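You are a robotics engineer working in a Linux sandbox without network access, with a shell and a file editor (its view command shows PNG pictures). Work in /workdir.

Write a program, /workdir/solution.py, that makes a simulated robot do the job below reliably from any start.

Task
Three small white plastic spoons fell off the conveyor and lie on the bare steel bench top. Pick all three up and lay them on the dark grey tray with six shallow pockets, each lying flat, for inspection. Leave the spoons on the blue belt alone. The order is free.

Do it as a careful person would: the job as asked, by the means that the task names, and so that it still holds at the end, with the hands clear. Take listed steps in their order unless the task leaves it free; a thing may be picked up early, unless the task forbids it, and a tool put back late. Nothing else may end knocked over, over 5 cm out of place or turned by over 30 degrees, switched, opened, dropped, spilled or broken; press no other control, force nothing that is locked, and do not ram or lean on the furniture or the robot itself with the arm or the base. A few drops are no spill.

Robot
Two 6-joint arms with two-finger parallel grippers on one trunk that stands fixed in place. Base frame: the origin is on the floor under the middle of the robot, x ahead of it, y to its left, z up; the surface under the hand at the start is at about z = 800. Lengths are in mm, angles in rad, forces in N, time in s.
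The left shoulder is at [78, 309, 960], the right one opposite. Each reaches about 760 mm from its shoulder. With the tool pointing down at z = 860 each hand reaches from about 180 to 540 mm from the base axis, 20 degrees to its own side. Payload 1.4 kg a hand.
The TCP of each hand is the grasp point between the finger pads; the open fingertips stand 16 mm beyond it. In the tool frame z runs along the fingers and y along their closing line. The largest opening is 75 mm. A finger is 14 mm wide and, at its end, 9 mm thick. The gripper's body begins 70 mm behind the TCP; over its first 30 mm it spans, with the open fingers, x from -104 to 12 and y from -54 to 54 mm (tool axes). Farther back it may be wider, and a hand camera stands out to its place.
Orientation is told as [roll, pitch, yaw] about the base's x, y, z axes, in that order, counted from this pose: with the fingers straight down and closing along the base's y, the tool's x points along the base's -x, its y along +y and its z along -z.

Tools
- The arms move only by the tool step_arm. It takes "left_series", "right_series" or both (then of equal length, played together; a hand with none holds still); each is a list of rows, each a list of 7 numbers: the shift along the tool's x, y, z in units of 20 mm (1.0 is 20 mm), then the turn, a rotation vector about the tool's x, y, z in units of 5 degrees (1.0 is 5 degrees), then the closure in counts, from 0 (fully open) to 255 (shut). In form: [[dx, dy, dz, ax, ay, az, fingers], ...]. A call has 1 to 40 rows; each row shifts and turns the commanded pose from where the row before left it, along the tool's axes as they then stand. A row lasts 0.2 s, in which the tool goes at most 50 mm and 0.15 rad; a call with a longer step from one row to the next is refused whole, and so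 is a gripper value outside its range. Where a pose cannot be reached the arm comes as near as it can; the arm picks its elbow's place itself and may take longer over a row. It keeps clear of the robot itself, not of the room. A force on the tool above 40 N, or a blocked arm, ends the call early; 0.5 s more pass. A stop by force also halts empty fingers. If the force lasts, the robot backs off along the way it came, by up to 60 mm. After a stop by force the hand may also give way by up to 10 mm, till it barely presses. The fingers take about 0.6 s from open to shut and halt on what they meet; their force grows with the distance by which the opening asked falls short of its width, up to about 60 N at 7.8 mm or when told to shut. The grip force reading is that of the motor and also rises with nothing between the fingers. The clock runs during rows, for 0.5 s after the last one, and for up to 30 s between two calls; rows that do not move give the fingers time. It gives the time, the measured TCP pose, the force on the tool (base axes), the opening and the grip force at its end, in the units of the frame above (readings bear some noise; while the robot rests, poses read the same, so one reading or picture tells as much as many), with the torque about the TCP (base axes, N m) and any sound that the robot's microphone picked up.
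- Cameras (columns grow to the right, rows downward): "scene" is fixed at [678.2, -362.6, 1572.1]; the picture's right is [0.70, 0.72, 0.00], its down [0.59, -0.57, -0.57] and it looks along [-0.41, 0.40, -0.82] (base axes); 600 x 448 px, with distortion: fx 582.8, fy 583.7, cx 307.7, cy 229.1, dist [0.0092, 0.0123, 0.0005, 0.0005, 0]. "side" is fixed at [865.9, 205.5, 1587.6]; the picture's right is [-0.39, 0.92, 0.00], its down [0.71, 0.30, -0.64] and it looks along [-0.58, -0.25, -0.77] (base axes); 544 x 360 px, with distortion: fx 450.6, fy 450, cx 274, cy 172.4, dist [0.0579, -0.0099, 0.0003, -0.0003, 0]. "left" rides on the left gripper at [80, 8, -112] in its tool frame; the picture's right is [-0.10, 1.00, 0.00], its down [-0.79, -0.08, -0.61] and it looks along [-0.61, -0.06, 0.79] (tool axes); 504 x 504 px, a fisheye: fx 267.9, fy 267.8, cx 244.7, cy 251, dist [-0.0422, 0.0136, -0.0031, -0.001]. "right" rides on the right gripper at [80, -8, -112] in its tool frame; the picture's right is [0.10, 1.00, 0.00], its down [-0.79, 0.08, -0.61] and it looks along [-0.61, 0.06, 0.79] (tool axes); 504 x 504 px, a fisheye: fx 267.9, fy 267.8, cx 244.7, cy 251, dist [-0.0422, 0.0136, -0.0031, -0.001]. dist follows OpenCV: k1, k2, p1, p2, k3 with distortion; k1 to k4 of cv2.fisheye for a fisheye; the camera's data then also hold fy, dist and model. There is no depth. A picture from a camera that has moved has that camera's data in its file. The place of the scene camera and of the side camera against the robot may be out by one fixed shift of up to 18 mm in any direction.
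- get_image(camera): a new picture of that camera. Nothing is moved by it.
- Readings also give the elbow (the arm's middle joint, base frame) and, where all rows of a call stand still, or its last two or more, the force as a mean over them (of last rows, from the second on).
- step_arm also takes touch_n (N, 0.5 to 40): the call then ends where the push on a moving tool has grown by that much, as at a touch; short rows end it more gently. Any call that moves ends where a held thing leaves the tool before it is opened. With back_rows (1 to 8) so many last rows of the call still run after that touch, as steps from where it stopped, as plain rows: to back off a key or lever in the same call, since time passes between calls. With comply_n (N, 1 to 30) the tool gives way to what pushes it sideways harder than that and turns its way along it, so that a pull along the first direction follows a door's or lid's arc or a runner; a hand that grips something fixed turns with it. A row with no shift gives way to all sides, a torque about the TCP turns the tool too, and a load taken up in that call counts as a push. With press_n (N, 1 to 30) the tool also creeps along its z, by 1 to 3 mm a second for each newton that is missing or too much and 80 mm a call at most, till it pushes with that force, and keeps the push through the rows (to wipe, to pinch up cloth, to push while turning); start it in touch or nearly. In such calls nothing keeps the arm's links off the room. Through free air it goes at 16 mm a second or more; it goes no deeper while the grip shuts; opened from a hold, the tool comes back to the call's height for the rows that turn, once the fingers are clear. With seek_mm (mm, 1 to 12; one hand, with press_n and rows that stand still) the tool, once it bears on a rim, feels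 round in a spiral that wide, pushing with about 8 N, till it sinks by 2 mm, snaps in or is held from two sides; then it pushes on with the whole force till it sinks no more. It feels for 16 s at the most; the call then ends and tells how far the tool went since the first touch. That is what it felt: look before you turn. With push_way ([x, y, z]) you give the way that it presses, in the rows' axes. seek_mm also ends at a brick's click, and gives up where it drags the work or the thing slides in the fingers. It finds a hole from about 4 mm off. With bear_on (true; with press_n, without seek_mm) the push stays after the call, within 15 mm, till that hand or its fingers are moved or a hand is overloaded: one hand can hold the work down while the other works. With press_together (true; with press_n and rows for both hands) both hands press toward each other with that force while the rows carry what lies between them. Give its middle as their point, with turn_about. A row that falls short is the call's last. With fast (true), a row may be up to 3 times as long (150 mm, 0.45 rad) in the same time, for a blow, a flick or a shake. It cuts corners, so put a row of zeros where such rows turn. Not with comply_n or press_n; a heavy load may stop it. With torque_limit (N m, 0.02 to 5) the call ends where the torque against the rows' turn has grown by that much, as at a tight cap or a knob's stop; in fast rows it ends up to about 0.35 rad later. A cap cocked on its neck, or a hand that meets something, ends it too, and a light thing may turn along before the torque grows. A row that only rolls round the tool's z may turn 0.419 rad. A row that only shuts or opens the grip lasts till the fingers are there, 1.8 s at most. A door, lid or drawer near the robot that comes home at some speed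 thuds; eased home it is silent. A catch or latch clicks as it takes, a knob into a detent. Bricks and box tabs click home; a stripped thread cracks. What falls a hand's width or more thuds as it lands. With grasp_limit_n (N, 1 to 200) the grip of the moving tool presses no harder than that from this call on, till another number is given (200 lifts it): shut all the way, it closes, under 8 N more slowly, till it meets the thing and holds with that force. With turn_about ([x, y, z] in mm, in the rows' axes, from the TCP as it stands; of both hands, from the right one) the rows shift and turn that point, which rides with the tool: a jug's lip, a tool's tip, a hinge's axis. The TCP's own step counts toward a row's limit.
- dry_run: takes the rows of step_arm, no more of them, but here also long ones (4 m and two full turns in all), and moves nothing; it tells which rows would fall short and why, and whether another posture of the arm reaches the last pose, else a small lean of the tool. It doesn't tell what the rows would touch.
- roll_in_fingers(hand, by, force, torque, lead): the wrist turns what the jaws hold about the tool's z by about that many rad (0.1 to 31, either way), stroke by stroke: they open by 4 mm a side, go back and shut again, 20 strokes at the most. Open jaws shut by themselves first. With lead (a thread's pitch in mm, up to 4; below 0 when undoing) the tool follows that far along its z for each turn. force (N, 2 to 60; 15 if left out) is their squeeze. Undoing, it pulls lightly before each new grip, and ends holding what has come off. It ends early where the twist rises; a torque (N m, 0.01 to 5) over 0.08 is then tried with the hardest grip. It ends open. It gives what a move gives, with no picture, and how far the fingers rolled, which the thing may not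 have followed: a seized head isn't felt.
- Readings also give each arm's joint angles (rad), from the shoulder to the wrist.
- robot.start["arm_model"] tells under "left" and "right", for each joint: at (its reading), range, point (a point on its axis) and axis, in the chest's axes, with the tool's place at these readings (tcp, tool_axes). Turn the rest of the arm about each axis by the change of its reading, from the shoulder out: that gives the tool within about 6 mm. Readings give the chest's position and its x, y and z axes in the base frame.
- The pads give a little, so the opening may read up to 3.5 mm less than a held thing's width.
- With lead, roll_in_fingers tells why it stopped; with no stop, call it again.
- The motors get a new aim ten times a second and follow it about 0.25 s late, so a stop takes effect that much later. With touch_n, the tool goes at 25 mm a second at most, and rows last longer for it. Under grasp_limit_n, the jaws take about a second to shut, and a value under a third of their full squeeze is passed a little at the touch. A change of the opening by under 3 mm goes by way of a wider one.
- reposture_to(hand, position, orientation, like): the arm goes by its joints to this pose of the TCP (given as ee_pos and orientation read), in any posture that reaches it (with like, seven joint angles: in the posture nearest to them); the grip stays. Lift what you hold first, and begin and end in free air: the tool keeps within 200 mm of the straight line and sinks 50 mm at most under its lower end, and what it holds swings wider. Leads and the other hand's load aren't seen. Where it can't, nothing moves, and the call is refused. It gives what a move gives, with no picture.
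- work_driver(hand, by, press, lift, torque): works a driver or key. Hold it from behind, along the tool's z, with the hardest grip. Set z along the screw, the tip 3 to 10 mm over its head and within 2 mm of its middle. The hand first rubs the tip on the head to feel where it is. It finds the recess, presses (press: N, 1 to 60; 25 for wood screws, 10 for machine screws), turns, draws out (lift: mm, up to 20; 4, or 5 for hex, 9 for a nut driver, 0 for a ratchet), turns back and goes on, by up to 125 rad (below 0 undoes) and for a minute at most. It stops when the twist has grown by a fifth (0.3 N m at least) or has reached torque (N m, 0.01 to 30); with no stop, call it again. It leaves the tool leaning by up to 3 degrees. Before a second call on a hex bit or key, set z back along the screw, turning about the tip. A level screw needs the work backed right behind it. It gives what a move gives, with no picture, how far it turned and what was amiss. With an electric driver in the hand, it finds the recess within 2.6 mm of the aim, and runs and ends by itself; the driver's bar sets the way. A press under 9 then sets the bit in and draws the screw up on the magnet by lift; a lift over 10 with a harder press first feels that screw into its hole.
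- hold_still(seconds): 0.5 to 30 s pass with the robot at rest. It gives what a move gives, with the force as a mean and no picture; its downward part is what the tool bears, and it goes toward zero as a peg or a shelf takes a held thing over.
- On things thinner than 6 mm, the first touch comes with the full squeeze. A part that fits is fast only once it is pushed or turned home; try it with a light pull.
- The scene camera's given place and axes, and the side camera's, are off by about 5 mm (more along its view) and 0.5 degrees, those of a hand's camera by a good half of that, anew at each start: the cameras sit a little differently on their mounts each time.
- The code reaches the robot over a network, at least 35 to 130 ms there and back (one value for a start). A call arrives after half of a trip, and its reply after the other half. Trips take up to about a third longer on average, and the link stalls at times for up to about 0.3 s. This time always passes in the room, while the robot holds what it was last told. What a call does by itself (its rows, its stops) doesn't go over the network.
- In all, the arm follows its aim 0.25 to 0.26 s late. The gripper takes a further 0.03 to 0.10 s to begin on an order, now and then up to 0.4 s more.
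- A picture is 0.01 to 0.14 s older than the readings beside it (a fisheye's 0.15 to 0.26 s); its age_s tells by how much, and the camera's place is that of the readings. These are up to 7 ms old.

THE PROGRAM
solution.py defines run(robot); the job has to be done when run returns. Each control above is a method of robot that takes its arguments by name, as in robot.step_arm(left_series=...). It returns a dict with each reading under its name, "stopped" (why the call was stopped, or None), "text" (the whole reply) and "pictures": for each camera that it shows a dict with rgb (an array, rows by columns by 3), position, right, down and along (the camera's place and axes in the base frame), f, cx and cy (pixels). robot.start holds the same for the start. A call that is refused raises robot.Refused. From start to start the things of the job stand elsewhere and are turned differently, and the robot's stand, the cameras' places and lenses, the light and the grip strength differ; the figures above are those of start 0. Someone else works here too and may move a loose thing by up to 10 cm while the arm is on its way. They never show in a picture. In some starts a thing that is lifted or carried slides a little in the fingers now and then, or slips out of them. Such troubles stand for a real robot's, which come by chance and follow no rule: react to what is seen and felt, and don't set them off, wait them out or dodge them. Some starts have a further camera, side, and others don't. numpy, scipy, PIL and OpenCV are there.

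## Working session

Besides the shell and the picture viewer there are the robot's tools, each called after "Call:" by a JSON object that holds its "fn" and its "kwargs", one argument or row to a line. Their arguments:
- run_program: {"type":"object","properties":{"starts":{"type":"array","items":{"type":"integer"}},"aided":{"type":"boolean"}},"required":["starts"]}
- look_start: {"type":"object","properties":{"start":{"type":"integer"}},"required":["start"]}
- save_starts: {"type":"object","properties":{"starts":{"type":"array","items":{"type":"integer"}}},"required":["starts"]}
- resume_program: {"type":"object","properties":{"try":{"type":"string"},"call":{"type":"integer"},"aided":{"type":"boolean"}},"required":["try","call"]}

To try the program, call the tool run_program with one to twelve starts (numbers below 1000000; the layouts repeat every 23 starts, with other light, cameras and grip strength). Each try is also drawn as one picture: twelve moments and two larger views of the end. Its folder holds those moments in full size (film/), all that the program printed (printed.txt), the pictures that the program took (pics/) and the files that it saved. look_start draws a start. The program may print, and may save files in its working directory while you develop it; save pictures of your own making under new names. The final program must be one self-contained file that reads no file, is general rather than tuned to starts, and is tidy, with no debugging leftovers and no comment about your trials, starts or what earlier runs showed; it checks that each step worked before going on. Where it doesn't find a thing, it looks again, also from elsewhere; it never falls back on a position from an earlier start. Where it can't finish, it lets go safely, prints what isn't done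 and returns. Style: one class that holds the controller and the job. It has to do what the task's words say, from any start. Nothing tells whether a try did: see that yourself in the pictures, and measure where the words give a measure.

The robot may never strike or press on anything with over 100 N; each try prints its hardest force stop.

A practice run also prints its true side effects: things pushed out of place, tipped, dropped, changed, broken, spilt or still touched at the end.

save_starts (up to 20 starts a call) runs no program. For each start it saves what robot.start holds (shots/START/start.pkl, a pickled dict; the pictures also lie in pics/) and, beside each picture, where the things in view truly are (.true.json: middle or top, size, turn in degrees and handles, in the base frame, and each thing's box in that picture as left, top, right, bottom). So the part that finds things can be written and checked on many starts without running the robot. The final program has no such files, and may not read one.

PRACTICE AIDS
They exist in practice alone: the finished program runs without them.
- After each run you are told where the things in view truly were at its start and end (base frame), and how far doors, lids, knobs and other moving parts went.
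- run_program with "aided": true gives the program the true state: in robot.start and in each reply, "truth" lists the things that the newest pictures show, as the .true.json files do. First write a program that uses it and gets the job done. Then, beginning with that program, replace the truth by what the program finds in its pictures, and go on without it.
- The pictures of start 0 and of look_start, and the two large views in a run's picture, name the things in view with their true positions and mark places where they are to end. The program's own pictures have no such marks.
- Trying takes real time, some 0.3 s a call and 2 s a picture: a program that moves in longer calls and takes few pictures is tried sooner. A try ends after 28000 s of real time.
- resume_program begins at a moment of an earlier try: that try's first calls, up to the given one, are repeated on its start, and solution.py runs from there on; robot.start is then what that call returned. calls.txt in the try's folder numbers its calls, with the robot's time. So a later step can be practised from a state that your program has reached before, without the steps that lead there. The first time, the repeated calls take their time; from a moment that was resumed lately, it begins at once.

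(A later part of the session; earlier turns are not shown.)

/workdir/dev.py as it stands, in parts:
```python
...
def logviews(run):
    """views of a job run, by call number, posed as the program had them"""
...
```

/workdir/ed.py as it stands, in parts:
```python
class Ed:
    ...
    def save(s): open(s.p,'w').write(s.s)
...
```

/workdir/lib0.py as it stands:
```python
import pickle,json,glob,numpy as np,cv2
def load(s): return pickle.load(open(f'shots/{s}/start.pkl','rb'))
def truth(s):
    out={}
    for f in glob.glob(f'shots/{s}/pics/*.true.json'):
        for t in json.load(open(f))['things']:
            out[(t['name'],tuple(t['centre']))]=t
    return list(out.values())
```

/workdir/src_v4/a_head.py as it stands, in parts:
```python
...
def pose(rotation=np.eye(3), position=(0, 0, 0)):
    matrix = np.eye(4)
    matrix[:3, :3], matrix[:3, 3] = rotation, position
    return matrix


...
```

```bash
cd /workdir && sed -n 420,640p src/d_job.py; cat src/z_dev.py
```

```text
        hand, spoon, planned, flipped = grip.hand, grip.spoon, grip.spoon.pose, grip.spoon.flipped
        if self.arms[hand].opening != grip.opening:
            self.set_fingers(hand, grip.opening)
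        if not self.travel(hand, tool_for(grip, LOOK_HEIGHT)):
            return False
        if not self.on_tray(planned):
            self.note_spoons(self.look(hand), planned[:2, 3], 50)
        turned = wrap(heading(spoon.pose) - heading(planned))
        return spoon.score > CLOSE_SCORE and spoon.flipped == flipped and abs(turned) < 0.4

    def hover(self, grip, height):
        """Line the open fingers up just over a spoon, going by the pictures; False if that does not work."""
        for _ in range(4):
            if not (self.settle(grip.hand, tool_for(grip, height), 1.5) and self.find_again(grip.hand, grip.spoon, 9)):
                break
            if gap(tool_for(grip, 0), self.tool(grip.hand)) < 3.5:
                return True
        return False

    def straddle(self, grip):
        """Set the open fingers down on either side of a spoon."""
        hand, spoon = grip.hand, grip.spoon
        for _ in range(3):
            if not self.hover(grip, AIM_HEIGHT):
                break
            # The touch tells the bench's height better than the joints do.
            spoon.pose = raised(spoon.pose, self.touch_down(hand, tool_for(grip, 0)))
            if abs(spoon.pose[2, 3] - BENCH_Z - RIM_HEIGHT) > 9 or not self.find_again(hand, spoon, 7):
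                break
            if gap(tool_for(grip, 0), self.tool(hand)) < 3.5:
                return True
        return False

    def pick(self, grip):
        """Take a spoon; gives its pose in the tool's axes, or None."""
        hand, spoon = grip.hand, grip.spoon
        spoon.tries += 1
        if not (self.approach(grip) and self.straddle(grip)):
            return None
        if grip.by_stub:
            self.pinch(hand)
        self.set_fingers(hand, 0)
        self.arms[hand].span = grip.span
        if not self.holding(hand):
            self.set_fingers(hand, grip.opening)
            return None
        self.forget(spoon)
        tool = self.tool(hand)
        centred = apply(tool, (inverse(tool) @ spoon.pose)[:3, 3] * (1, 0, 1))
        return inverse(tool) @ flat_pose(*centred, heading(tool) + math.pi * (grip.offset[0, 0] < 0))

    def put_down(self, hand, place, lean):
        """Set the held spoon down on the bench and let go."""
        if self.travel(hand, tool_over(place, lean, CARRY_HEIGHT), CARRY_HEIGHT) and self.holding(hand):
            if self.settle(hand, tool_over(place, lean, AIM_HEIGHT), 2.0):
                self.touch_down(hand, tool_over(place, lean))
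        self.set_fingers(hand, self.arms[hand].span + 12)

    def lay(self, grip, held):
        """Carry the held spoon to a free pocket and let it go just over the ribs; False if that did not work."""
        hand, chosen_at, low = grip.hand, None, False

        def aim(height):
            place = self.pocket(index) @ flat_pose(0, 0, height, turned + math.pi * (held[0, 0] > 0))
            return place @ flat_pose(STUB / 2, 0, 0, 0)

        for slack in np.linspace(1, 2, 10):     # a stiff arm may never stand quite right
            if chosen_at is None or gap(chosen_at, self.tray) > 10:
                strain, index, turned = self.best_pocket(hand, grip.lean)
                if strain == math.inf:
                    return False
                chosen_at, low = self.tray, False
                moved = self.travel(hand, aim(CARRY_HEIGHT - TRAY_HEIGHT) @ inverse(held), CARRY_HEIGHT)
            else:
                moved, low = self.settle(hand, aim(RELEASE_HEIGHT) @ inverse(held), 0.9), True
            view = self.look(hand)
            if not self.holding(hand):
                return False
            found = match_spoon(view, self.tool(hand) @ held, grip.spoon.flipped, 10, 0.3)
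            if found.score > SURE_SCORE:
                held = inverse(self.tool(hand)) @ found.pose
            if not self.measure_tray(view):
                view, chosen_at = self.view_of(hand, self.tray[:2, 3], 260), None
                if not (view and self.measure_tray(view)):
                    return False
                continue
            miss = inverse(aim(RELEASE_HEIGHT)) @ self.tool(hand) @ held
            if low and (abs(np.r_[miss[:3, 3], heading(miss)]) < slack * RELEASE_TOLERANCE).all():
                self.set_fingers(hand, OPENING)
                return True
            if not moved:
                chosen_at = None
        return False

    def transfer(self, grip):
        """Move one spoon on its way, and look at what has come of it."""
        hand, held = grip.hand, self.pick(grip)
        if held is None:
            self.look_round(hand, grip.spoon.pose[:2, 3])
            return
        if grip.relay or not self.lay(grip, held):
            if self.holding(hand):
                self.put_down(hand, self.free_spot(grip), grip.lean)
            point = self.tool(hand)[:2, 3]
            self.rise(hand, BENCH_Z + TIP + LOOK_HEIGHT)
            self.set_fingers(hand, OPENING)
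            self.look_round(hand, point)
        self.checked = self.inspect_tray(hand)

    # ------------------------------------------------------------ putting right what has fallen badly

    def slide(self, spoon, goal):
        """Slide a spoon toward another pose with both fingertips on its top; gives the hand that was meant to."""
        options = []
        for hand, lean, turned in itertools.product(HANDS, LEANS[:3], (-math.pi / 2, math.pi / 2)):
            strain = max(self.strain(hand, place @ flat_pose(0, 0, 0, turned), lean) for place in (spoon.pose, goal))
            options.append((strain + 6 * lean, hand, lean, turned))
        cost, hand, lean, turned = min(options)
        offset, step = flat_pose(-STUB / 2, 0, 0, turned), inverse(spoon.pose) @ goal
        grip = SimpleNamespace(spoon=spoon, hand=hand, lean=lean, opening=OPENING, offset=offset)
        if cost < math.inf and self.approach(grip) and self.hover(grip, AIM_HEIGHT + RIM_HEIGHT):
            self.set_fingers(hand, SLIDE_OPENING)
            self.touch_down(hand, tool_for(grip, RIM_HEIGHT))
            target = spoon.pose @ step @ inverse(spoon.pose) @ self.tool(hand)
            for _ in range(3):
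                target[2, 3] = self.tool(hand)[2, 3]
                change = self.joints_for(hand, target)[0] - self.joints(hand)
                if not self.drive(hand, change, pace=4.0, press_n=SLIDE_FORCE) or gap(target, self.tool(hand)) < 2:
                    break
            self.rise(hand, BENCH_Z + TIP + LOOK_HEIGHT)
            self.set_fingers(hand, OPENING)
        return hand

    def slide_clear(self, spoon):
        """Slide a spoon that the fingers cannot get round to the nearest open place on the bench."""
        def merit(goal):
            way = [self.room(spoon.pose + (goal - spoon.pose) * share, spoon) for share in (0, 0.25, 0.5, 0.75, 1)]
            safe = min(x, MIDDLE[0]) - 5 < goal[0, 3] < max(x, MIDDLE[1]) + 5 and min(way) > way[0] - 2
            return safe, min(way[-1], 40) - 0.1 * gap(goal, spoon.pose)

        x = spoon.pose[0, 3]
        spoon.tries += 1
        goal = max((pose(position=(far * math.cos(angle), far * math.sin(angle), 0)) @ spoon.pose
                    for far in (20, 35, 50, 75, 100) for angle in np.arange(24) * math.pi / 12), key=merit)
        hand = self.slide(spoon, goal)
        self.look_round(hand, goal[:2, 3], 225)
        self.checked = self.inspect_tray(hand)

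    def seat(self, spoon):
        """Slide a spoon that lies askew on the tray into the nearest free pocket."""
        def effort(goal):
            return gap(goal, spoon.pose) + 40 * abs(wrap(heading(goal) - heading(spoon.pose)))

        self.nudges += 1
        spoon.pose = raised(spoon.pose, 4)
        goals = [self.pocket(index) @ flat_pose(0, 0, 0, turned) @ flat_pose(STUB / 2, 0, 0, 0)
                 for index in self.free_pockets(but=spoon) for turned in (0, math.pi)]
        if goals:
            self.checked = self.inspect_tray(self.slide(spoon, min(goals, key=effort)))

    # ------------------------------------------------------------ the whole job

    def work(self):
        surveys = 0
        for _ in range(ROUNDS):
            askew = [spoon for spoon in self.laid if not spoon.seated and self.nudges < NUDGES]
            likely = [spoon for spoon in sorted(self.loose, key=lambda spoon: 0.05 * spoon.tries - spoon.score)
                      if spoon.score > SURE_SCORE - 0.02 * (surveys - 1) and spoon.tries < 3 + 2 * surveys]
            clue = max((spoon for spoon in self.loose if not spoon.tries), key=lambda spoon: spoon.score, default=None)
            if self.checked and askew:
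                self.seat(askew[0])
            elif self.checked and len(self.laid) >= SPOONS:
                return
            elif self.checked and likely:
                grip = self.plan(likely)
                if grip:
                    self.transfer(grip)
                else:
                    self.slide_clear(likely[0])
            elif self.checked and clue:
                clue.tries += 1
                self.look_round(HANDS[int(clue.pose[1, 3] < 0)], clue.pose[:2, 3], 225)
            elif surveys < len(SURVEY_TURNS):
                self.survey(SURVEY_TURNS[surveys])
                self.checked = self.inspect_tray(HANDS[-1])
                surveys += 1
            else:
                return

    def run(self):
        try:
            self.work()
        except self.robot.Refused as refusal:
            print(f"The robot refused a move: {refusal}")
        for hand in HANDS:
            if self.holding(hand):
                self.touch_down(hand, raised(self.tool(hand), BENCH_Z + TIP - self.tool(hand)[2, 3]))
                self.set_fingers(hand, self.arms[hand].span + 12)
            self.park(hand)
        seated = sum(spoon.seated for spoon in self.laid)
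        if not self.checked:
            print("Not done: the tray could not be " + ("found." if self.tray is None else "checked."))
        elif seated >= SPOONS:
            print("Done: all three spoons lie flat in pockets of the tray.")
        else:
            print(f"Not done: {len(self.laid)} of {SPOONS} spoons lie on the tray, {seated} of them flat in a pocket.")


def run(robot):
    SpoonJob(robot).run()


# ======== development tail: logging only
import pickle, time, functools
np.set_printoptions(precision=2, suppress=True, linewidth=200)
_LOG = []
_JOB = []
class _Proxy:
    def __init__(s, r): s._r = r; s.start = r.start; s.Refused = r.Refused; s.n = 0; _LOG.append(('start', r.start))
    def __getattr__(s, name):
        f = getattr(s._r, name)
        def g(**k):
            o = f(**k); s.n += 1
            _LOG.append((name, {a: b for a, b in o.items() if a != 'text'}))
            if o.get('stopped'): print('   STOP', s.n, o['stopped'][:150])
            if 'sound' in o.get('text', '') or 'thud' in o.get('text', ''): print('   SOUND', s.n, [l for l in o['text'].split('\n') if 'sound' in l or 'thud' in l])
            return o
        return g
def _p(m): return '(%.1f %.1f %.1f %.0f)' % (*m[:3, 3], math.degrees(heading(m)))
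def _wrap(name, show):
    if not hasattr(SpoonJob, name): return
    f = getattr(SpoonJob, name)
    def g(self, *a, **k):
        n = self.robot.n; t = time.process_time()
        o = f(self, *a, **k)
        try: txt = show(self, o, *a, **k)
        except Exception as e: txt = 'ERR %r' % e
        if txt: print('[%d-%d t%.0f cpu%.1f] %s %s' % (n, self.robot.n, self.reading['clock'], time.process_time() - t, name, txt))
        return o
    setattr(SpoonJob, name, g)
def _loose(j): return ' '.join('%s%.2f/%d%s' % (_p(s.pose), s.score, s.tries, 'F' * s.flipped) for s in j.loose)
def _laid(j): return ' '.join('%s%s%s%s' % (s.pockets, _p(inverse(j.tray) @ s.pose) if not s.seated else '', 'F' * s.flipped, '' if s.seated else 'ASKEW%.2f' % s.score) for s in j.laid)
def _err(j, h, tool): e = difference(tool, j.tool(h)); return '%s %s deg' % (e[:3].round(1), np.degrees(e[3:]).round(1))
_wrap('measure_tray', lambda j, o, v, *a, **k: '%s %s' % (v.hand, 'q%.2f n%d d%.0f %s tilt %s' % (v.tray.quality, v.tray.edges, np.linalg.norm(v.tray.frame[:3, 3]), _p(j.tray), np.degrees((v.pose @ v.tray.frame)[:2, 2]).round(1)) if o else 'none'))
_wrap('survey', lambda j, o, *a: _loose(j) + ''.join('\n     %s %s %s mount %s' % (h, np.degrees(j.arms[h].errors[:6]).round(1), j.arms[h].errors[6:].round(1), j.arms[h].mount[:3, 3].round(1)) for h in HANDS))
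_wrap('note_spoons', lambda j, o, *a, **k: _loose(j))
_wrap('inspect_tray', lambda j, o, *a: '%s laid %s | %s' % (o, _laid(j), _loose(j)))
_wrap('plan', lambda j, o, *a: o and '%s %s turned %.0f lean %.0f open %.0f cost %.2f%s' % (o.hand, _p(o.spoon.pose), math.degrees(heading(o.offset)), math.degrees(o.lean), o.opening, o.cost, ' RELAY' * bool(o.relay) + ' STUB' * bool(o.by_stub)) or 'none')
_wrap('go', lambda j, o, h, t, *a, **k: '' if o else 'FAILED %s %s %s' % (h, _p(t), _err(j, h, t)))
_wrap('settle', lambda j, o, h, t, *a, **k: _err(j, h, t) + ' F %s' % j.reading[h + '_ft_force'])
_wrap('touch_down', lambda j, o, h, t, *a, **k: 'h %.1f ' % o + _err(j, h, t) + ' F %s' % j.reading[h + '_ft_force'])
_wrap('set_fingers', lambda j, o, h, w: '%s %s -> %s f %s at %s' % (h, w, j.reading[h + '_grip_width'], j.reading[h + '_grasp_force'], _p(j.tool(h))))
_wrap('pick', lambda j, o, *a: 'none' if o is None else str(o if isinstance(o, bool) else o[:3, 3].round(1)))
_wrap('slide', lambda j, o, s, g: '%s %s -> %s' % (o, _p(s.pose), _p(g)))
_wrap('bumped', lambda j, o, h: o and 'BUMP %s %s' % (j.reading[h + '_ft_force'], j.reading[h + '_ft_torque']))
_wrap('drive', lambda j, o, h, *a, **k: 'press_n' in k and 'PRESS %s at %s F %s' % (o, _p(j.tool(h)), j.reading[h + '_ft_force']))
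_wrap('lay', lambda j, o, *a: str(o))
_match = match_spoon
def match_spoon(view, guess, *a, **k):
    o = _match(view, guess, *a, **k)
    if len(a) > 2: print('     match %.2f %s moved %s' % (o.score, _p(o.pose), _p(inverse(guess) @ o.pose)))
    return o
_look = SpoonJob.look
def _look2(self, hand, *a, **k):
    v = _look(self, hand, *a, **k); _LOG.append(('view', dict(n=self.robot.n, hand=hand, pose=v.pose, tool=self.tool(hand), tray=self.tray, mount=self.arms[hand].mount))); return v
SpoonJob.look = _look2
_drive = SpoonJob.drive
def _drive2(self, hand, change, *a, **k):
    arm = self.arms[hand]; q = self.joints(hand); d = arm.direction.copy(); t0 = self.tool(hand)
    o = _drive(self, hand, change, *a, **k)
    _LOG.append(('drive', dict(n=self.robot.n, hand=hand, q=q, change=change, before=d, after=arm.direction.copy(), got=self.joints(hand) - q, done=o, k=k, a=a, t0=t0, t1=self.tool(hand), holding=self.holding(hand)))); return o
SpoonJob.drive = _drive2
_run = run
def run(robot):
    import io, contextlib, traceback
    out = io.StringIO()
    try:
        with contextlib.redirect_stdout(out): _run(_Proxy(robot))
    finally:
        pickle.dump(_LOG, open('log.pkl', 'wb')); open('trace.txt', 'w').write(out.getvalue()); print(out.getvalue().strip().split('\n')[-1])
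```

```bash
cd /workdir && cat src/b_tray.py src/c_spoon.py; cat ed.py tt.py ends.py mkresume.py t40.py
```

```text
# ---------------------------------------------------------------- the tray

def rectangle_marks(centre, size):
    """Edge marks on the sides of a level rectangle, clear of its corners."""
    marks = []
    for axis, side in itertools.product((0, 1), (-1, 1)):
        outward, half_side = np.eye(3)[axis] * side, np.eye(3)[1 - axis] * (size[1 - axis] / 2 - 4)
        middle = np.r_[centre, 0] + outward * size[axis] / 2
        marks.append(edge_marks(middle - half_side, middle + half_side, outward, 5))
    return np.vstack(marks)


def tray_candidates(view, area):
    """Dark grey patches of the tray's size in brighter surroundings."""
    step, half = 4.0, np.array(TRAY_SIZE) / 2
    grey, clear, xs, ys = top_view(view, area, flat_pose(0, 0, TRAY_Z - 3, 0), step)
    if clear.sum() < 200:
        return []
    share = grey / (np.percentile(grey[clear > 0], 75) + 1)
    bright = np.interp(share, (0.6, 0.75), (0, 1)).astype(np.float32) * clear
    dark = np.interp(share, (0.1, 0.22, 0.6, 0.75), (0, 1, 1, 0)).astype(np.float32) * clear
    yaws, scores = np.arange(0, math.pi, math.pi / 36), []
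    for yaw in yaws:
        u, v = stencil_grid(124, step, yaw)
        outside = np.maximum(abs(u) - half[0], abs(v) - half[1])
        score = 1.0
        for image, stencil in ((dark, outside < 0), (bright, (outside > 0) & (outside < 20))):
            score = score * correlate(image, stencil) / np.maximum(correlate(clear, stencil), 0.6 * stencil.sum())
        scores.append(score)
    return peaks(np.array(scores), yaws, xs, ys, TRAY_Z, 70, 0.25, 5)


def fit_outline(view, prior, dark, bright):
    """A rough pose of the tray in the camera's axes, from its dark outline alone."""
    image = np.clip((view.grey - dark) / (bright - dark), 0.3, 0.65)
    frame, scale = prior, view.focal[0] / np.linalg.norm(prior[:3, 3])
    for reach in (16, 10, 6, 4):
        marks = rectangle_marks((0, 0), TRAY_SIZE)
        facing = np.sum((inverse(frame)[:3, 3] - marks[:, 0]) * marks[:, 2], 1) > 0
        marks[facing, 0, 2] = -TRAY_HEIGHT
        edges = find_edges(view, image, frame, marks, 1, max(3, round(reach * scale)))
        use = edges.seen & (edges.strength > 0.1)
        frame, _ = fit_edges(view, frame, edges, use, prior, TRAY_SPREAD, max(0.7, reach * scale / 5))
    return frame


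def fit_ribs(view, frame, prior, dark, bright):
    """Refine a rough pose on the edges of the tray's top; quality is the share of those in view that fit."""
    rim = rectangle_marks((0, 0), TRAY_SIZE)
    marks = np.vstack([rim] + [rectangle_marks(centre, POCKET_SIZE) for centre in POCKETS])
    on_rim = np.arange(len(marks)) < len(rim)
    level, pale = np.log(view.grey + 15), math.log(0.6 * dark + 0.4 * bright + 15)
    scale = view.focal[0] / np.linalg.norm(frame[:3, 3])
    for reach in (3.5, 2.5, 1.5, 1.2):
        eye = inverse(frame)[:3, 3] - marks[:, 0]
        facing = np.sum(eye * marks[:, 2], 1) / eye[:, 2] * on_rim    # a wall that shows is darker than the top
        edges = find_edges(view, level, frame, marks, np.where(facing > 0, -1, 1), max(2, round(reach * scale)))
        seen = edges.seen & ((facing <= 0) | (facing > 0.4)) & (on_rim | (edges.profile.max(1) < pale))
        use = seen & (edges.strength > 0.05)
        frame, misses = fit_edges(view, frame, edges, use, prior, TRAY_SPREAD, max(0.4, reach * scale / 4))
    fitting = int(np.sum(abs(misses) < 0.9))
    return SimpleNamespace(frame=frame, edges=fitting, quality=fitting / max(seen.sum(), 1), dark=dark, bright=bright)


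def fit_tray(view, guess):
    """The tray's pose in the camera's axes, found from a guess; None if it does not fit."""
    prior = inverse(view.pose) @ guess
    rim, _, outward = rectangle_marks((0, 0), TRAY_SIZE).transpose(1, 0, 2)
    shades = []
    for points, rank in ((np.vstack([rim * size for size in (0.3, 0.5, 0.7, 0.9)]), 45), (rim + 18 * outward, 60)):
        uv = pixels(view, points, prior)
        values = sample(view.grey, uv)[sample(view.clear, uv, 0) > 0]
        if len(values) < 25:
            return None
        shades.append(np.percentile(values, rank))
    if shades[1] < 1.2 * shades[0]:
        return None
    fits = [fit_ribs(view, frame, prior, *shades) for frame in (prior, fit_outline(view, prior, *shades))]
    fit = max(fits, key=lambda fit: fit.edges * fit.quality)
    return fit if fit.edges >= 60 and fit.quality >= 0.7 else None


def find_tray(view, area):
    for guess in tray_candidates(view, area):
        for variant in ((0, 0, 0, 0), (0, 0, 0, math.pi / 2), (0, 16, 0, math.pi / 2), (0, -16, 0, math.pi / 2)):
            fit = fit_tray(view, guess @ flat_pose(*variant))
            if fit:
                return fit
    return None


# ---------------------------------------------------------------- spoons
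# A spoon's pose has its origin over the middle of the bowl, level with its top, and its x axis away from the stub.
# A flipped spoon lies on its rim and shows the keel that runs along its underside.

def spoon_pattern(flipped):
    """Points of a spoon that look brighter (weight > 0) or darker than what is round them.

    The weights have a column for each of eight stretches of the rim, and a last one for the ribbed stub or the keel.
    """
    angle = np.linspace(0.45 - math.pi, math.pi - 0.45, 56)
    rim = np.c_[BOWL[0] * np.cos(angle), BOWL[1] * np.sin(angle) * (0.99 - 0.04 * np.cos(angle)), 0 * angle]
    outward = rim / (BOWL[0] ** 2, BOWL[1] ** 2, 1)
    outward /= np.linalg.norm(outward, axis=1, keepdims=True)
    if flipped:
        rim += 0.5 * outward - (0, 0, 5)
        lines = [((x0, side * (y0 + off)), (x1, side * (y1 + off)), weight)
                 for x0, y0, x1, y1 in ((-29.5, 3.5, -18, 4.4), (-15, 4.4, -5, 3.8), (-3, 3.7, 7, 3.1))
                 for off, weight in ((-0.9, 1.1), (0.9, -1.1)) for side in (-1, 1)]
        lines += [((x, -2.4), (x, 2.4), weight) for x, weight in ((-31.7, -1), (-29.9, 1))]
    else:
        lines = [((-21, 5.8 * side), (-29, 4.3 * side), 1) for side in (-1, 1)]
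        lines += [((x, -2.8), (x, 2.8), weight)
                  for x, weight in ((-20.0, 1), (-22.1, -2.5), (-24.3, 1.5), (-26.6, -2.5), (-29.3, 1.5))]
    stretches, last = np.repeat(np.eye(9)[:8], 7, axis=0), np.tile(np.eye(9)[8], (5, 1))
    parts = [(rim - 0.8 * outward, stretches), (rim + 1.3 * outward, -stretches)]
    parts += [(np.linspace((*start, 0), (*end, 0), 5), weight * last) for start, end, weight in lines]
    points, weights = (np.vstack(column) for column in zip(*parts))
    return points, weights / abs(weights).sum()


def fine_detail(grey, step, faint=0.015):
    """Thin bright and dark marks of a flat view, scaled to -1 .. 1 once their contrast is more than faint."""
    level = np.log(grey + 15)
    band = cv2.GaussianBlur(level, (0, 0), 0.3 / step) - cv2.GaussianBlur(level, (0, 0), 1.3 / step)
    return band / (abs(band) + faint)


def match_spoon(view, guess, flipped, reach=2.0, swing=0.25):
    """The spoon that fits best near a guessed pose and in its plane."""
    step, half = 0.4, reach + 42
    detail = fine_detail(top_view(view, [(-half, half)] * 2, guess, step)[0], step, 0.004 if flipped else 0.015)
    points, weights = spoon_pattern(flipped)
    eye = (inverse(guess) @ view.pose)[:3, 3]
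    parallax = points[:, 2:] * eye[:2] / eye[2]
    best = np.zeros(3)
    for span, count in (((reach, reach, swing), 2 * round(reach) + 1), ((0.8, 0.8, 0.06), 7), ((0.2, 0.2, 0.02), 5)):
        xs, ys, yaws = (middle + np.linspace(-size, size, count) for middle, size in zip(best, span))
        shifts = np.stack(np.meshgrid(xs, ys), -1).reshape(-1, 1, 2)
        places = np.array([apply(flat_pose(half, half, 0, yaw), points)[:, :2] - parallax + shifts for yaw in yaws])
        parts = sample(detail, places / step) @ weights
        rim = parts[..., :-1]      # where the steel glares, it is brighter than the bowl
        scores = np.maximum(rim, -0.7 * rim).sum(-1) + parts[..., -1]
        if flipped:                # both sides have a rim, so the keel has to show
            scores = np.minimum(scores, 2.8 * parts[..., -1])
        k, i = np.unravel_index(scores.argmax(), scores.shape)
        best = np.r_[shifts[i, 0], yaws[k]]
    return SimpleNamespace(score=float(scores.max()), pose=guess @ flat_pose(*best[:2], 0, best[2]), flipped=flipped)


def is_white(view, place):
    """Whether a bowl has no colour but the cast that the steel has in this picture."""
    steel = np.median(view.rgb[(view.clear > 0) & (view.grey > np.median(view.grey))], axis=0)
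    bowl = cv2.getRectSubPix(np.ascontiguousarray(view.rgb), (5, 5), pixels(view, place[:3, 3]).tolist())
    share = (bowl.mean((0, 1)) + 1) / (steel + 1)
    return share.max() < 1.25 * share.min()


def top_stencil(flipped, radius, step, yaw):
    """The part of a spoon's pattern that is level with its top, drawn at this yaw."""
    points, weights = spoon_pattern(flipped)
    points, weights = points[points[:, 2] == 0], weights[points[:, 2] == 0].sum(1)
    middle = round(radius / step)
    cells = np.round(apply(flat_pose(0, 0, 0, yaw), points) / step).astype(int) + middle
    stencil = np.zeros((2 * middle + 1,) * 2)
    np.add.at(stencil, (cells[:, 1], cells[:, 0]), weights / abs(weights).sum())
    return stencil


def find_spoons(view, area, z, spacing=40):
    """Pale things with a spoon's pattern whose top lies at height z, best first."""
    step, radius = 0.9, 33
    area = [(low - radius, high + radius) for low, high in area]
    grey, clear, xs, ys = top_view(view, area, flat_pose(0, 0, z, 0), step)
    detail = fine_detail(grey, step) * clear
    steel = np.percentile(view.grey[view.clear > 0], 70)
    pale = np.clip(5 * grey / steel - 2.3, 0, 1) * clear
    flaws = cv2.blur(1 - pale + 0.5 * abs(detail), (round(15 / step),) * 2)
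    yaws, found = np.arange(-math.pi, math.pi, math.pi / 27), []
    for flipped in (False, True):
        scores = np.array([correlate(detail, top_stencil(flipped, radius, step, yaw)) for yaw in yaws])
        reverse = flat_pose(-23 if flipped else 0, 0, 0, math.pi)    # a rim or a keel looks alike from both ends
        for place in peaks(scores - (0.6 if flipped else 0.4) * flaws, yaws, xs, ys, z, spacing, 0.1, 7):
            found += [match_spoon(view, end, flipped, 3 if flipped else 2) for end in (place, place @ reverse)]
    for spoon in found:
        flaw = sample(flaws, (spoon.pose[None, :2, 3] - (xs[0], ys[0])) / step)[0]
        shades = sample(view.grey, pixels(view, apply(spoon.pose, [(x, 0, 0) for x in range(-30, 10)]))) + 1
        spoon.score -= 0.5 * max(flaw - 0.2, 0) + max(0.7 - shades[:7].max() / np.median(shades[15:]), 0)
    spoons = []
    for spoon in sorted(found, key=lambda spoon: -spoon.score):
        apart = all((np.linalg.norm(apply(spoon.pose - better.pose, SPOON_PARTS), axis=1) > 12).all()
                    for better in spoons)
        if apart and spoon.score > SPOON_SCORE and is_white(view, spoon.pose):
            spoons.append(spoon)
    return spoons
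class Ed:
    def __init__(s,p): s.p=p; s.s=open(p).read()
    def rep(s,a,b,cnt=1):
        assert s.s.count(a)==cnt,(s.s.count(a),a); s.s=s.s.replace(a,b); s.save()
    def between(s,a,b,new):
        i=s.s.index(a); j=s.s.index(b,i); s.s=s.s[:i]+new+s.s[j:]; s.save()
    def save(s): open(s.p,'w').write(s.s)
A,B,C,D,Z=(Ed('src/'+n) for n in ('a_head.py','b_tray.py','c_spoon.py','d_job.py','z_dev.py'))
import sys,re,pickle,glob,math
for pat in sys.argv[1:]:
  for r in sorted(glob.glob('runs/'+pat)):
    L=pickle.load(open(r+'/log.pkl','rb')); T={}
    for i,(t,o) in enumerate(L):
        if t=='view': T[o['n']]=L[i-1][1].get('truth')
    print('==',r)
    for l in open(r+'/trace.txt'):
        l=re.sub(r' cpu[0-9.]+','',l.rstrip()).replace(' 805.5','').replace('; the commanded','#').split('#')[0]
        l=re.sub(r'(\d)\.\d(?=[ )])',r'\1',l)
        if 'inspect_tray' in l:
            n=int(re.match(r'\[\d+-(\d+)',l)[1]); t=T.get(n) or []
            tr=[x for x in t if x['name']=='sample tray']; s=''
            if tr:
                c=tr[0]['centre']; a=math.radians(tr[0]['yaw'])
                for x in t:
                    dx,dy=x['centre'][0]-c[0],x['centre'][1]-c[1]
                    if x['name']=='plastic spoon' and math.hypot(dx,dy)<125 and (x['centre'][2]!=808 or x['tilt'] not in (0,180)):
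                        s+=' (%.0f %.0f %.0f y%.0f t%d)'%(dx*math.cos(a)+dy*math.sin(a),dy*math.cos(a)-dx*math.sin(a),x['centre'][2],(x['yaw']-tr[0]['yaw']+180)%360-180,x['tilt'])
            print(l.split('|')[0].replace('inspect_tray True ',''),'TRUE',s)
        elif re.search(r'plan |slide |BUMP|STOP|FAILED|pick none|one:|DROPPED|\] survey',l): print(l[:110].replace('at tray coords','').replace(' open 40',''))
"""end state of aided runs, from the last truth seen with the tray in it"""
import sys,pickle,glob,math
for pat in sys.argv[1:]:
  for r in sorted(glob.glob('runs/'+pat)):
    L=pickle.load(open(r+'/log.pkl','rb')); tr=open(r+'/trace.txt').read()
    last=[o for t,o in L if 'clock' in o][-1]
    print(r[5:], 't%.0f'%last['clock'], 'picks',tr.count('] plan '),'slides',tr.count('] slide '),'stops',tr.count('STOP'),'bumps',tr.count('BUMP'),'fail',tr.count('FAILED'),'surveys',tr.count('] survey'),'|',tr.strip().split('\n')[-1][:60])
import pickle,sys
S=pickle.load(open(f'runs/{sys.argv[1]}/log.pkl','rb'))[0][1]
extra={k:S[k] for k in ('arm_model','chest axes','chest position')}
src=''.join(open(f).read() for f in ['src/a_head.py','src/b_tray.py','src/c_spoon.py','src/d_job.py','src/z_dev.py']+sys.argv[2:])
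src+=f'''

_EXTRA = {extra!r}
_run2 = run
class _R:
    def __init__(s, r):
        s._r = r; s.Refused = r.Refused; s.start = dict(r.hold_still(seconds=0.5)); s.start.update(_EXTRA)
    def __getattr__(s, n): return getattr(s._r, n)
def run(robot): _run2(_R(robot))
'''
open('solution.py','w').write(src)
import sys
exec(open('dev.py').read()); exec(open('src/d_job.py').read())
def world(n):
    T=truth(n)
    c=[x for x in T if x['name']=='catch tray']
    if c: cx,cy=c[0]['centre'][:2]
    else:
        s=[x for x in T if x['name']=='scrap cup']; cx,cy=(s[0]['centre'][0]+79,s[0]['centre'][1]+314) if s else (704,-171)
    tr=[x for x in T if x['name']=='sample tray'][0]
    sp=[flat_pose(*x['centre'][:2],805.5,math.radians(x['yaw']))@flat_pose(5,0,0,0) for x in T if x['name']=='plastic spoon' and x['centre'][2]<810]
    return cx-55,cy,flat_pose(*tr['centre'][:2],811,math.radians(tr['yaw'])),sp
def clear(tool,wall,cy):
    B=apply(tool,HAND_CORNERS); return np.maximum(np.maximum(wall-B[:,0],B[:,2]-935),abs(B[:,1]-cy)-200).min()
def sim(n,off=(0,0),verbose=True):
    wall,cy,tray,sp=world(n); sh=pose(position=(*off,0))
    j=SpoonJob(SimpleNamespace(start=load(n))); j.tray=sh@tray
    j.loose=[SimpleNamespace(pose=sh@p,score=.6,tries=0,flipped=False) for p in sp]
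    out=[]
    for k in range(6):
        if not j.loose: break
        g=j.plan(j.loose)
        if not g: out.append('NONE'); break
        c=clear(inverse(sh)@tool_for(g,0),wall,cy)
        t='%s(%.0f,%.0f) L%.0f T%.0f c%.1f cl%.0f'%(g.hand[0],*g.spoon.pose[:2,3],math.degrees(g.lean),math.degrees(heading(g.offset)),g.cost,c)
        j.forget(g.spoon)
        if g.relay:
            p=j.free_spot(g); t+=' RELAY(%.0f,%.0f)'%tuple(p[:2,3]); j.loose.append(SimpleNamespace(pose=p@inverse(g.offset),score=.6,tries=0,flipped=False))
        else:
            s,i,tu=j.best_pocket(g.hand,g.lean); j.laid.append(SimpleNamespace(pockets=[i],seated=True))
            t+=' >%d cl%.0f'%(i,clear(inverse(sh)@tool_over(j.pocket(i)@flat_pose(0,0,0,tu),g.lean),wall,cy))
        out.append(t)
    print(n,'|',' | '.join(out),flush=True)
if __name__=='__main__':
    off=tuple(map(float,sys.argv[1:3])) or (0,0)
    for n in range(23): sim(n,off)
```

```bash
cd /workdir && cat dev.py && ls shots | wc -l && python - <<'E'
from PIL import Image
import glob
ims=[]
for n in (0,1,2,5):
    f=glob.glob(f'shots/{n}/pics/*scene.png')[0]; ims.append(Image.open(f).convert('RGB'))
W,H=ims[0].size
o=Image.new('RGB',(2*W,2*H))
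for i,m in enumerate(ims): o.paste(m,((i%2)*W,(i//2)*H))
o.save('v/a.png')
E
```

```text
import glob,pickle,time,sys,os
exec(''.join(open(f).read() for f in sorted(glob.glob('src/[a-c]_*.py'))))
from scipy.optimize import least_squares
from geo import shots,sheet
from lib0 import load,truth
def toolpose(read,h): return pose(Rotation.from_euler('xyz',read[h+'_orientation']).as_matrix()@TOOL_DOWN,read[h+'_ee_pos'])
def startshots(n):
    d=load(n); d['truth']=truth(n)
    return [dict(tag='start',cam=c,pic=p,read=d,truth=d['truth'],start=d,run=f'shots/{n}') for c,p in d['pictures'].items()]
def viewof(s,margin=6):
    v=make_view(s['pic'])
    if s['cam'] in HANDS: hide_gripper(v,inverse(v.pose)@toolpose(s['read'],s['cam']),s['read'][s['cam']+'_grip_width'])
    return v
def calibrated(run):
    """shots of a run with hand cameras corrected through the joint model, in the true frame"""
    S=shots(run); F=pickle.load(open('fits.pkl','rb')); out=[]
    for h in HANDS:
        O=[f for f in F if f['run']==run and f['cam']==h and f['q']>.88 and f['n']>150]
        ch=arm_chain(S[0]['start'],h); tr=[t for t in S[0]['start']['truth'] if t['name']=='sample tray'][0]
        T0=flat_pose(*tr['centre'][:2],811,math.radians(tr['yaw']))
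        def cor(x,read,P):
            q=np.array(read[h+'_joint angles'])[ch.used]
            return nudge([*x[6:9],0,0,0])@forward(ch,q+x[:6])[0]@inverse(forward(ch,q)[0])@P
        def errs(x):
            o_=[]
            for o in O:
                W=cor(x,o['read'],o['pose'])@o['frame']
                if W[:3,0]@T0[:3,0]<0: W=W@flat_pose(0,0,0,math.pi)
                o_.append(np.r_[W[:3,3]-T0[:3,3],np.degrees(turn_vector(W[:3,:3]@T0[:3,:3].T))]/[1,1,1,.3,.3,.4])
            return np.ravel(o_)
        sp=np.r_[.015,.02,.02,.05,.04,.05,5,5,5]
        x=least_squares(lambda x:np.r_[errs(x),x/sp],np.zeros(9),x_scale=sp,loss='soft_l1',f_scale=1.5).x if O else np.zeros(9)
        for s in S:
            if s['cam']==h:
                s['view']=viewof(s); s['view'].pose=cor(x,s['read'],s['view'].pose)
    for s in S:
        if 'view' not in s: s['view']=viewof(s)
    return S
def patch(v,P,z,size=(70,44),res=.25,img=None):
    a,b=np.meshgrid(np.arange(-size[0]/2,size[0]/2,res),np.arange(-size[1]/2,size[1]/2,res))
    X=apply(P,np.stack([a,b,a*0],-1)); X[...,2]=z
    uv=pixels(v,X).astype(np.float32); return cv2.remap(v.grey if img is None else img,uv,None,cv2.INTER_CUBIC)
def logviews(run):
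    """views of a job run, by call number, posed as the program had them"""
    L=pickle.load(open(run+'/log.pkl','rb')); out={}; last=L[0][1]
    for i,(t,o) in enumerate(L):
        if 'left_ee_pos' in o: last=o
        if t=='view':
            g=L[i-1][1]; p=g['pictures'][o['hand']]; v=make_view(p); v.rgb=p['rgb']
            hide_gripper(v,inverse(o['mount'])@inverse(v.pose)@toolpose(last,o['hand']),last[o['hand']+'_grip_width'])
            v.given=v.pose; v.pose=o['pose']; v.hand=o['hand']; v.tooltrue=o['tool']; v.tray0=o['tray']; v.truth=g.get('truth'); v.read=last; v.n=o['n']; v.run=run
            out[o['n']]=v
    return out
def remount(V):
    """true tool pose in the camera's axes per hand, from the finger outline"""
    out={}
    for h in HANDS:
        F=[]
        for k,v in V.items():
            if v.hand==h and v.read[h+'_grip_width']>35 and len(F)<6:
                T=inverse(v.given)@toolpose(v.read,h); f=fit_fingers(v,T,v.read[h+'_grip_width'])
                if f is not None: F.append(f)
        if F: out[h]=pose(F[0][:3,:3],np.median([f[:3,3] for f in F],0))
    return out
23
```

View /workdir/v/a.png

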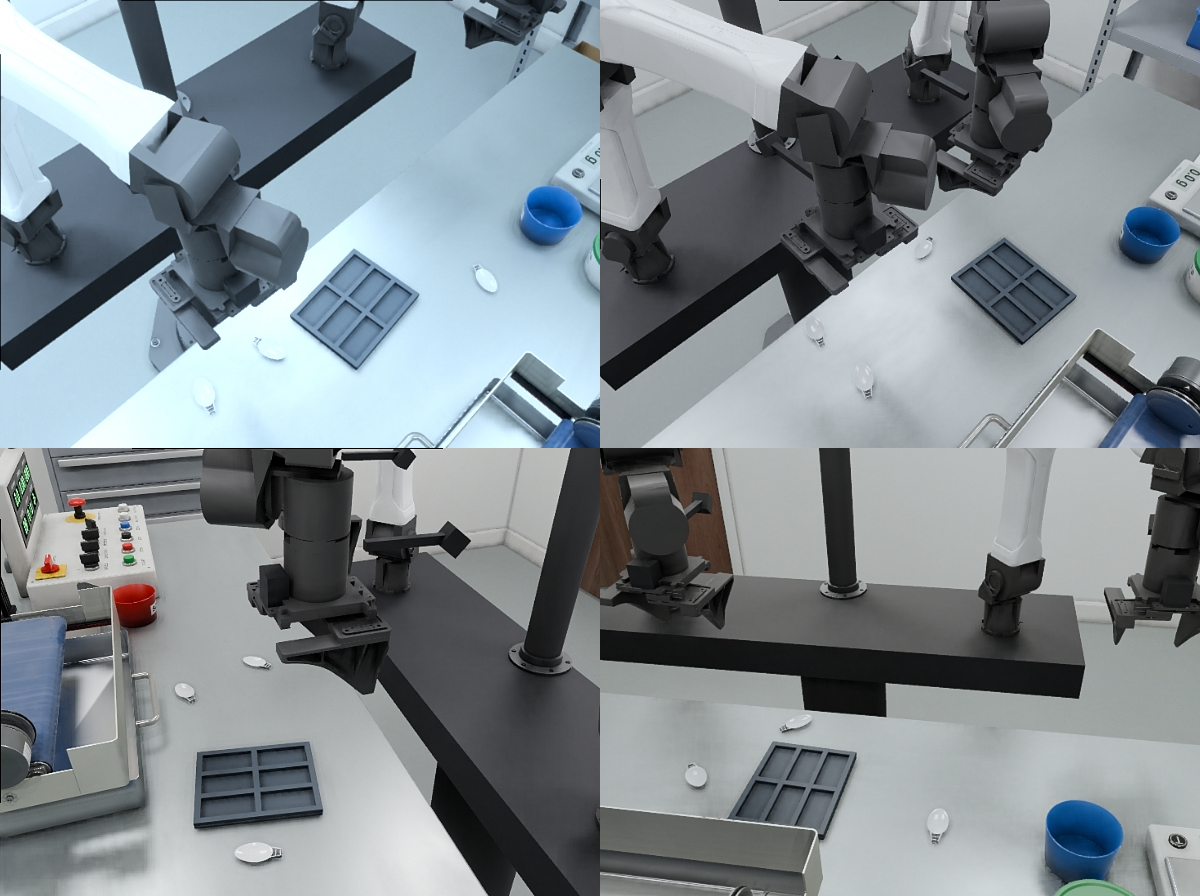

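```bash
cd /workdir && cat show.py; ls runs | tail -60 | tr '\n' ' '; python - <<'E'
exec(open('dev.py').read())
for r in ('024_start66','024_start114'):
    V=logviews('runs/'+r)
    print(r,[(n,v.hand[0],v.pose[:3,3].round(0).tolist()) for n,v in list(V.items())[:13]])
T=truth(20)
for x in T:
    if x['name']!='plastic spoon': print(x['name'],x['centre'],x.get('size'),x.get('yaw'),x.get('handles'))
E
```

```text
exec(open('dev.py').read())
ims=[];cache={}
for a in sys.argv[1:]:
    r,ns=a.split(':'); V=logviews(glob.glob('runs/'+r)[0])
    for n in ns.split(','):
        k=min(V,key=lambda k:abs(k-int(n))); im=V[k].rgb[:400].copy(); cv2.putText(im,f'{r} {k}',(4,14),0,.5,(255,255,0)); ims.append(im)
sheet(ims,min(3,len(ims)),'v/a.png')
014_start38 014_start41 014_start43 014_start44 014_start45 015_start33 015_start34 015_start36 015_start37 015_start40 015_start42 016_start26 016_start30 016_start31 016_start33 016_start36 017_start33 018_start33 019_start33 020_start33 021_start10 021_start13 021_start17 021_start3 022_start46 022_start47 022_start48 022_start49 022_start50 022_start51 022_start52 022_start53 022_start54 022_start55 022_start56 022_start57 023_start104 023_start105 023_start106 023_start107 023_start108 023_start109 023_start110 023_start111 023_start112 023_start113 023_start114 023_start116 024_start108 024_start114 024_start58 024_start59 024_start60 024_start61 024_start62 024_start63 024_start64 024_start65 024_start66 024_start67 024_start66 [(4, 'l', [276.0, 273.0, 1060.0]), (8, 'l', [397.0, 243.0, 1053.0]), (11, 'l', [368.0, 125.0, 1033.0]), (14, 'l', [263.0, 123.0, 1051.0]), (17, 'l', [315.0, 22.0, 1014.0]), (20, 'l', [373.0, 93.0, 1011.0]), (24, 'r', [279.0, -271.0, 1063.0]), (28, 'r', [393.0, -244.0, 1053.0]), (31, 'r', [365.0, -123.0, 1035.0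]), (34, 'r', [290.0, -94.0, 1065.0]), (37, 'r', [304.0, 18.0, 1014.0]), (40, 'r', [362.0, -48.0, 1009.0]), (45, 'r', [327.0, -36.0, 1022.0])]
024_start114 [(4, 'l', [277.0, 271.0, 1064.0]), (7, 'l', [394.0, 243.0, 1053.0]), (10, 'l', [367.0, 125.0, 1034.0]), (13, 'l', [294.0, 92.0, 1063.0]), (16, 'l', [252.0, 23.0, 1025.0]), (19, 'l', [286.0, 49.0, 1027.0]), (23, 'r', [276.0, -268.0, 1067.0]), (26, 'r', [392.0, -244.0, 1055.0]), (29, 'r', [363.0, -124.0, 1034.0]), (32, 'r', [294.0, -94.0, 1065.0]), (35, 'r', [246.0, 4.0, 1027.0]), (39, 'r', [281.0, -23.0, 1023.0]), (42, 'r', [262.0, -21.0, 1039.0])]
sample tray [386.0, 27.0, 805.0] [152.0, 124.0, 11.0] 179.0 None
tare key [562.0, 439.0, 836.0] None None [[562.0, 439.0, 837.0]]
sample cup [575.0, 332.0, 828.0] [84.0, 82.0, 55.0] -90.0 None
bench scale [630.0, 482.0, 821.0] [140.0, 190.0, 42.0] -90.0 None
catch tray [654.0, -171.0, 825.0] [370.0, 201.0, 50.0] -90.0 [[562.0, -171.0, 834.0]]
batch card [580.0, 657.0, 801.0] [127.0, 76.0, 2.0] -86.0 None
```

```bash
cd /workdir && python show.py 024_start66:8,11,31,40 024_start114:10,29 024_start108:10,30 023_start110:30
```

```text
Traceback (most recent call last):
  File "/workdir/show.py", line 4, in <module>
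    r,ns=a.split(':'); V=logviews(glob.glob('runs/'+r)[0])
                         ~~~~~~~~^^^^^^^^^^^^^^^^^^^^^^^^^
  File "<string>", line 45, in logviews
FileNotFoundError: [Errno 2] No such file or directory: 'runs/023_start110/log.pkl'
```

View /workdir/v/a.png

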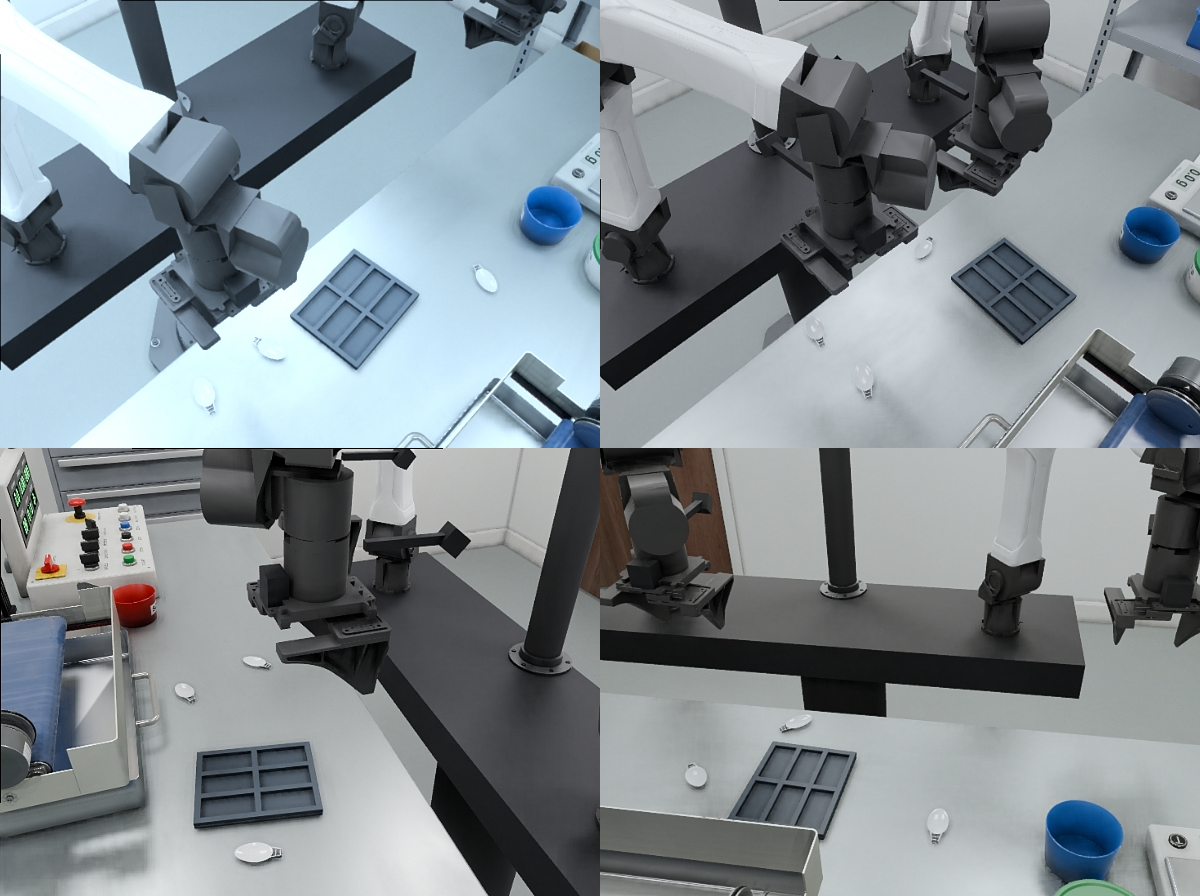

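```bash
cd /workdir && python show.py 024_start66:8,11,31,40 024_start114:10,29 024_start108:10,30 024_start60:30
```

```text
(no output)
```

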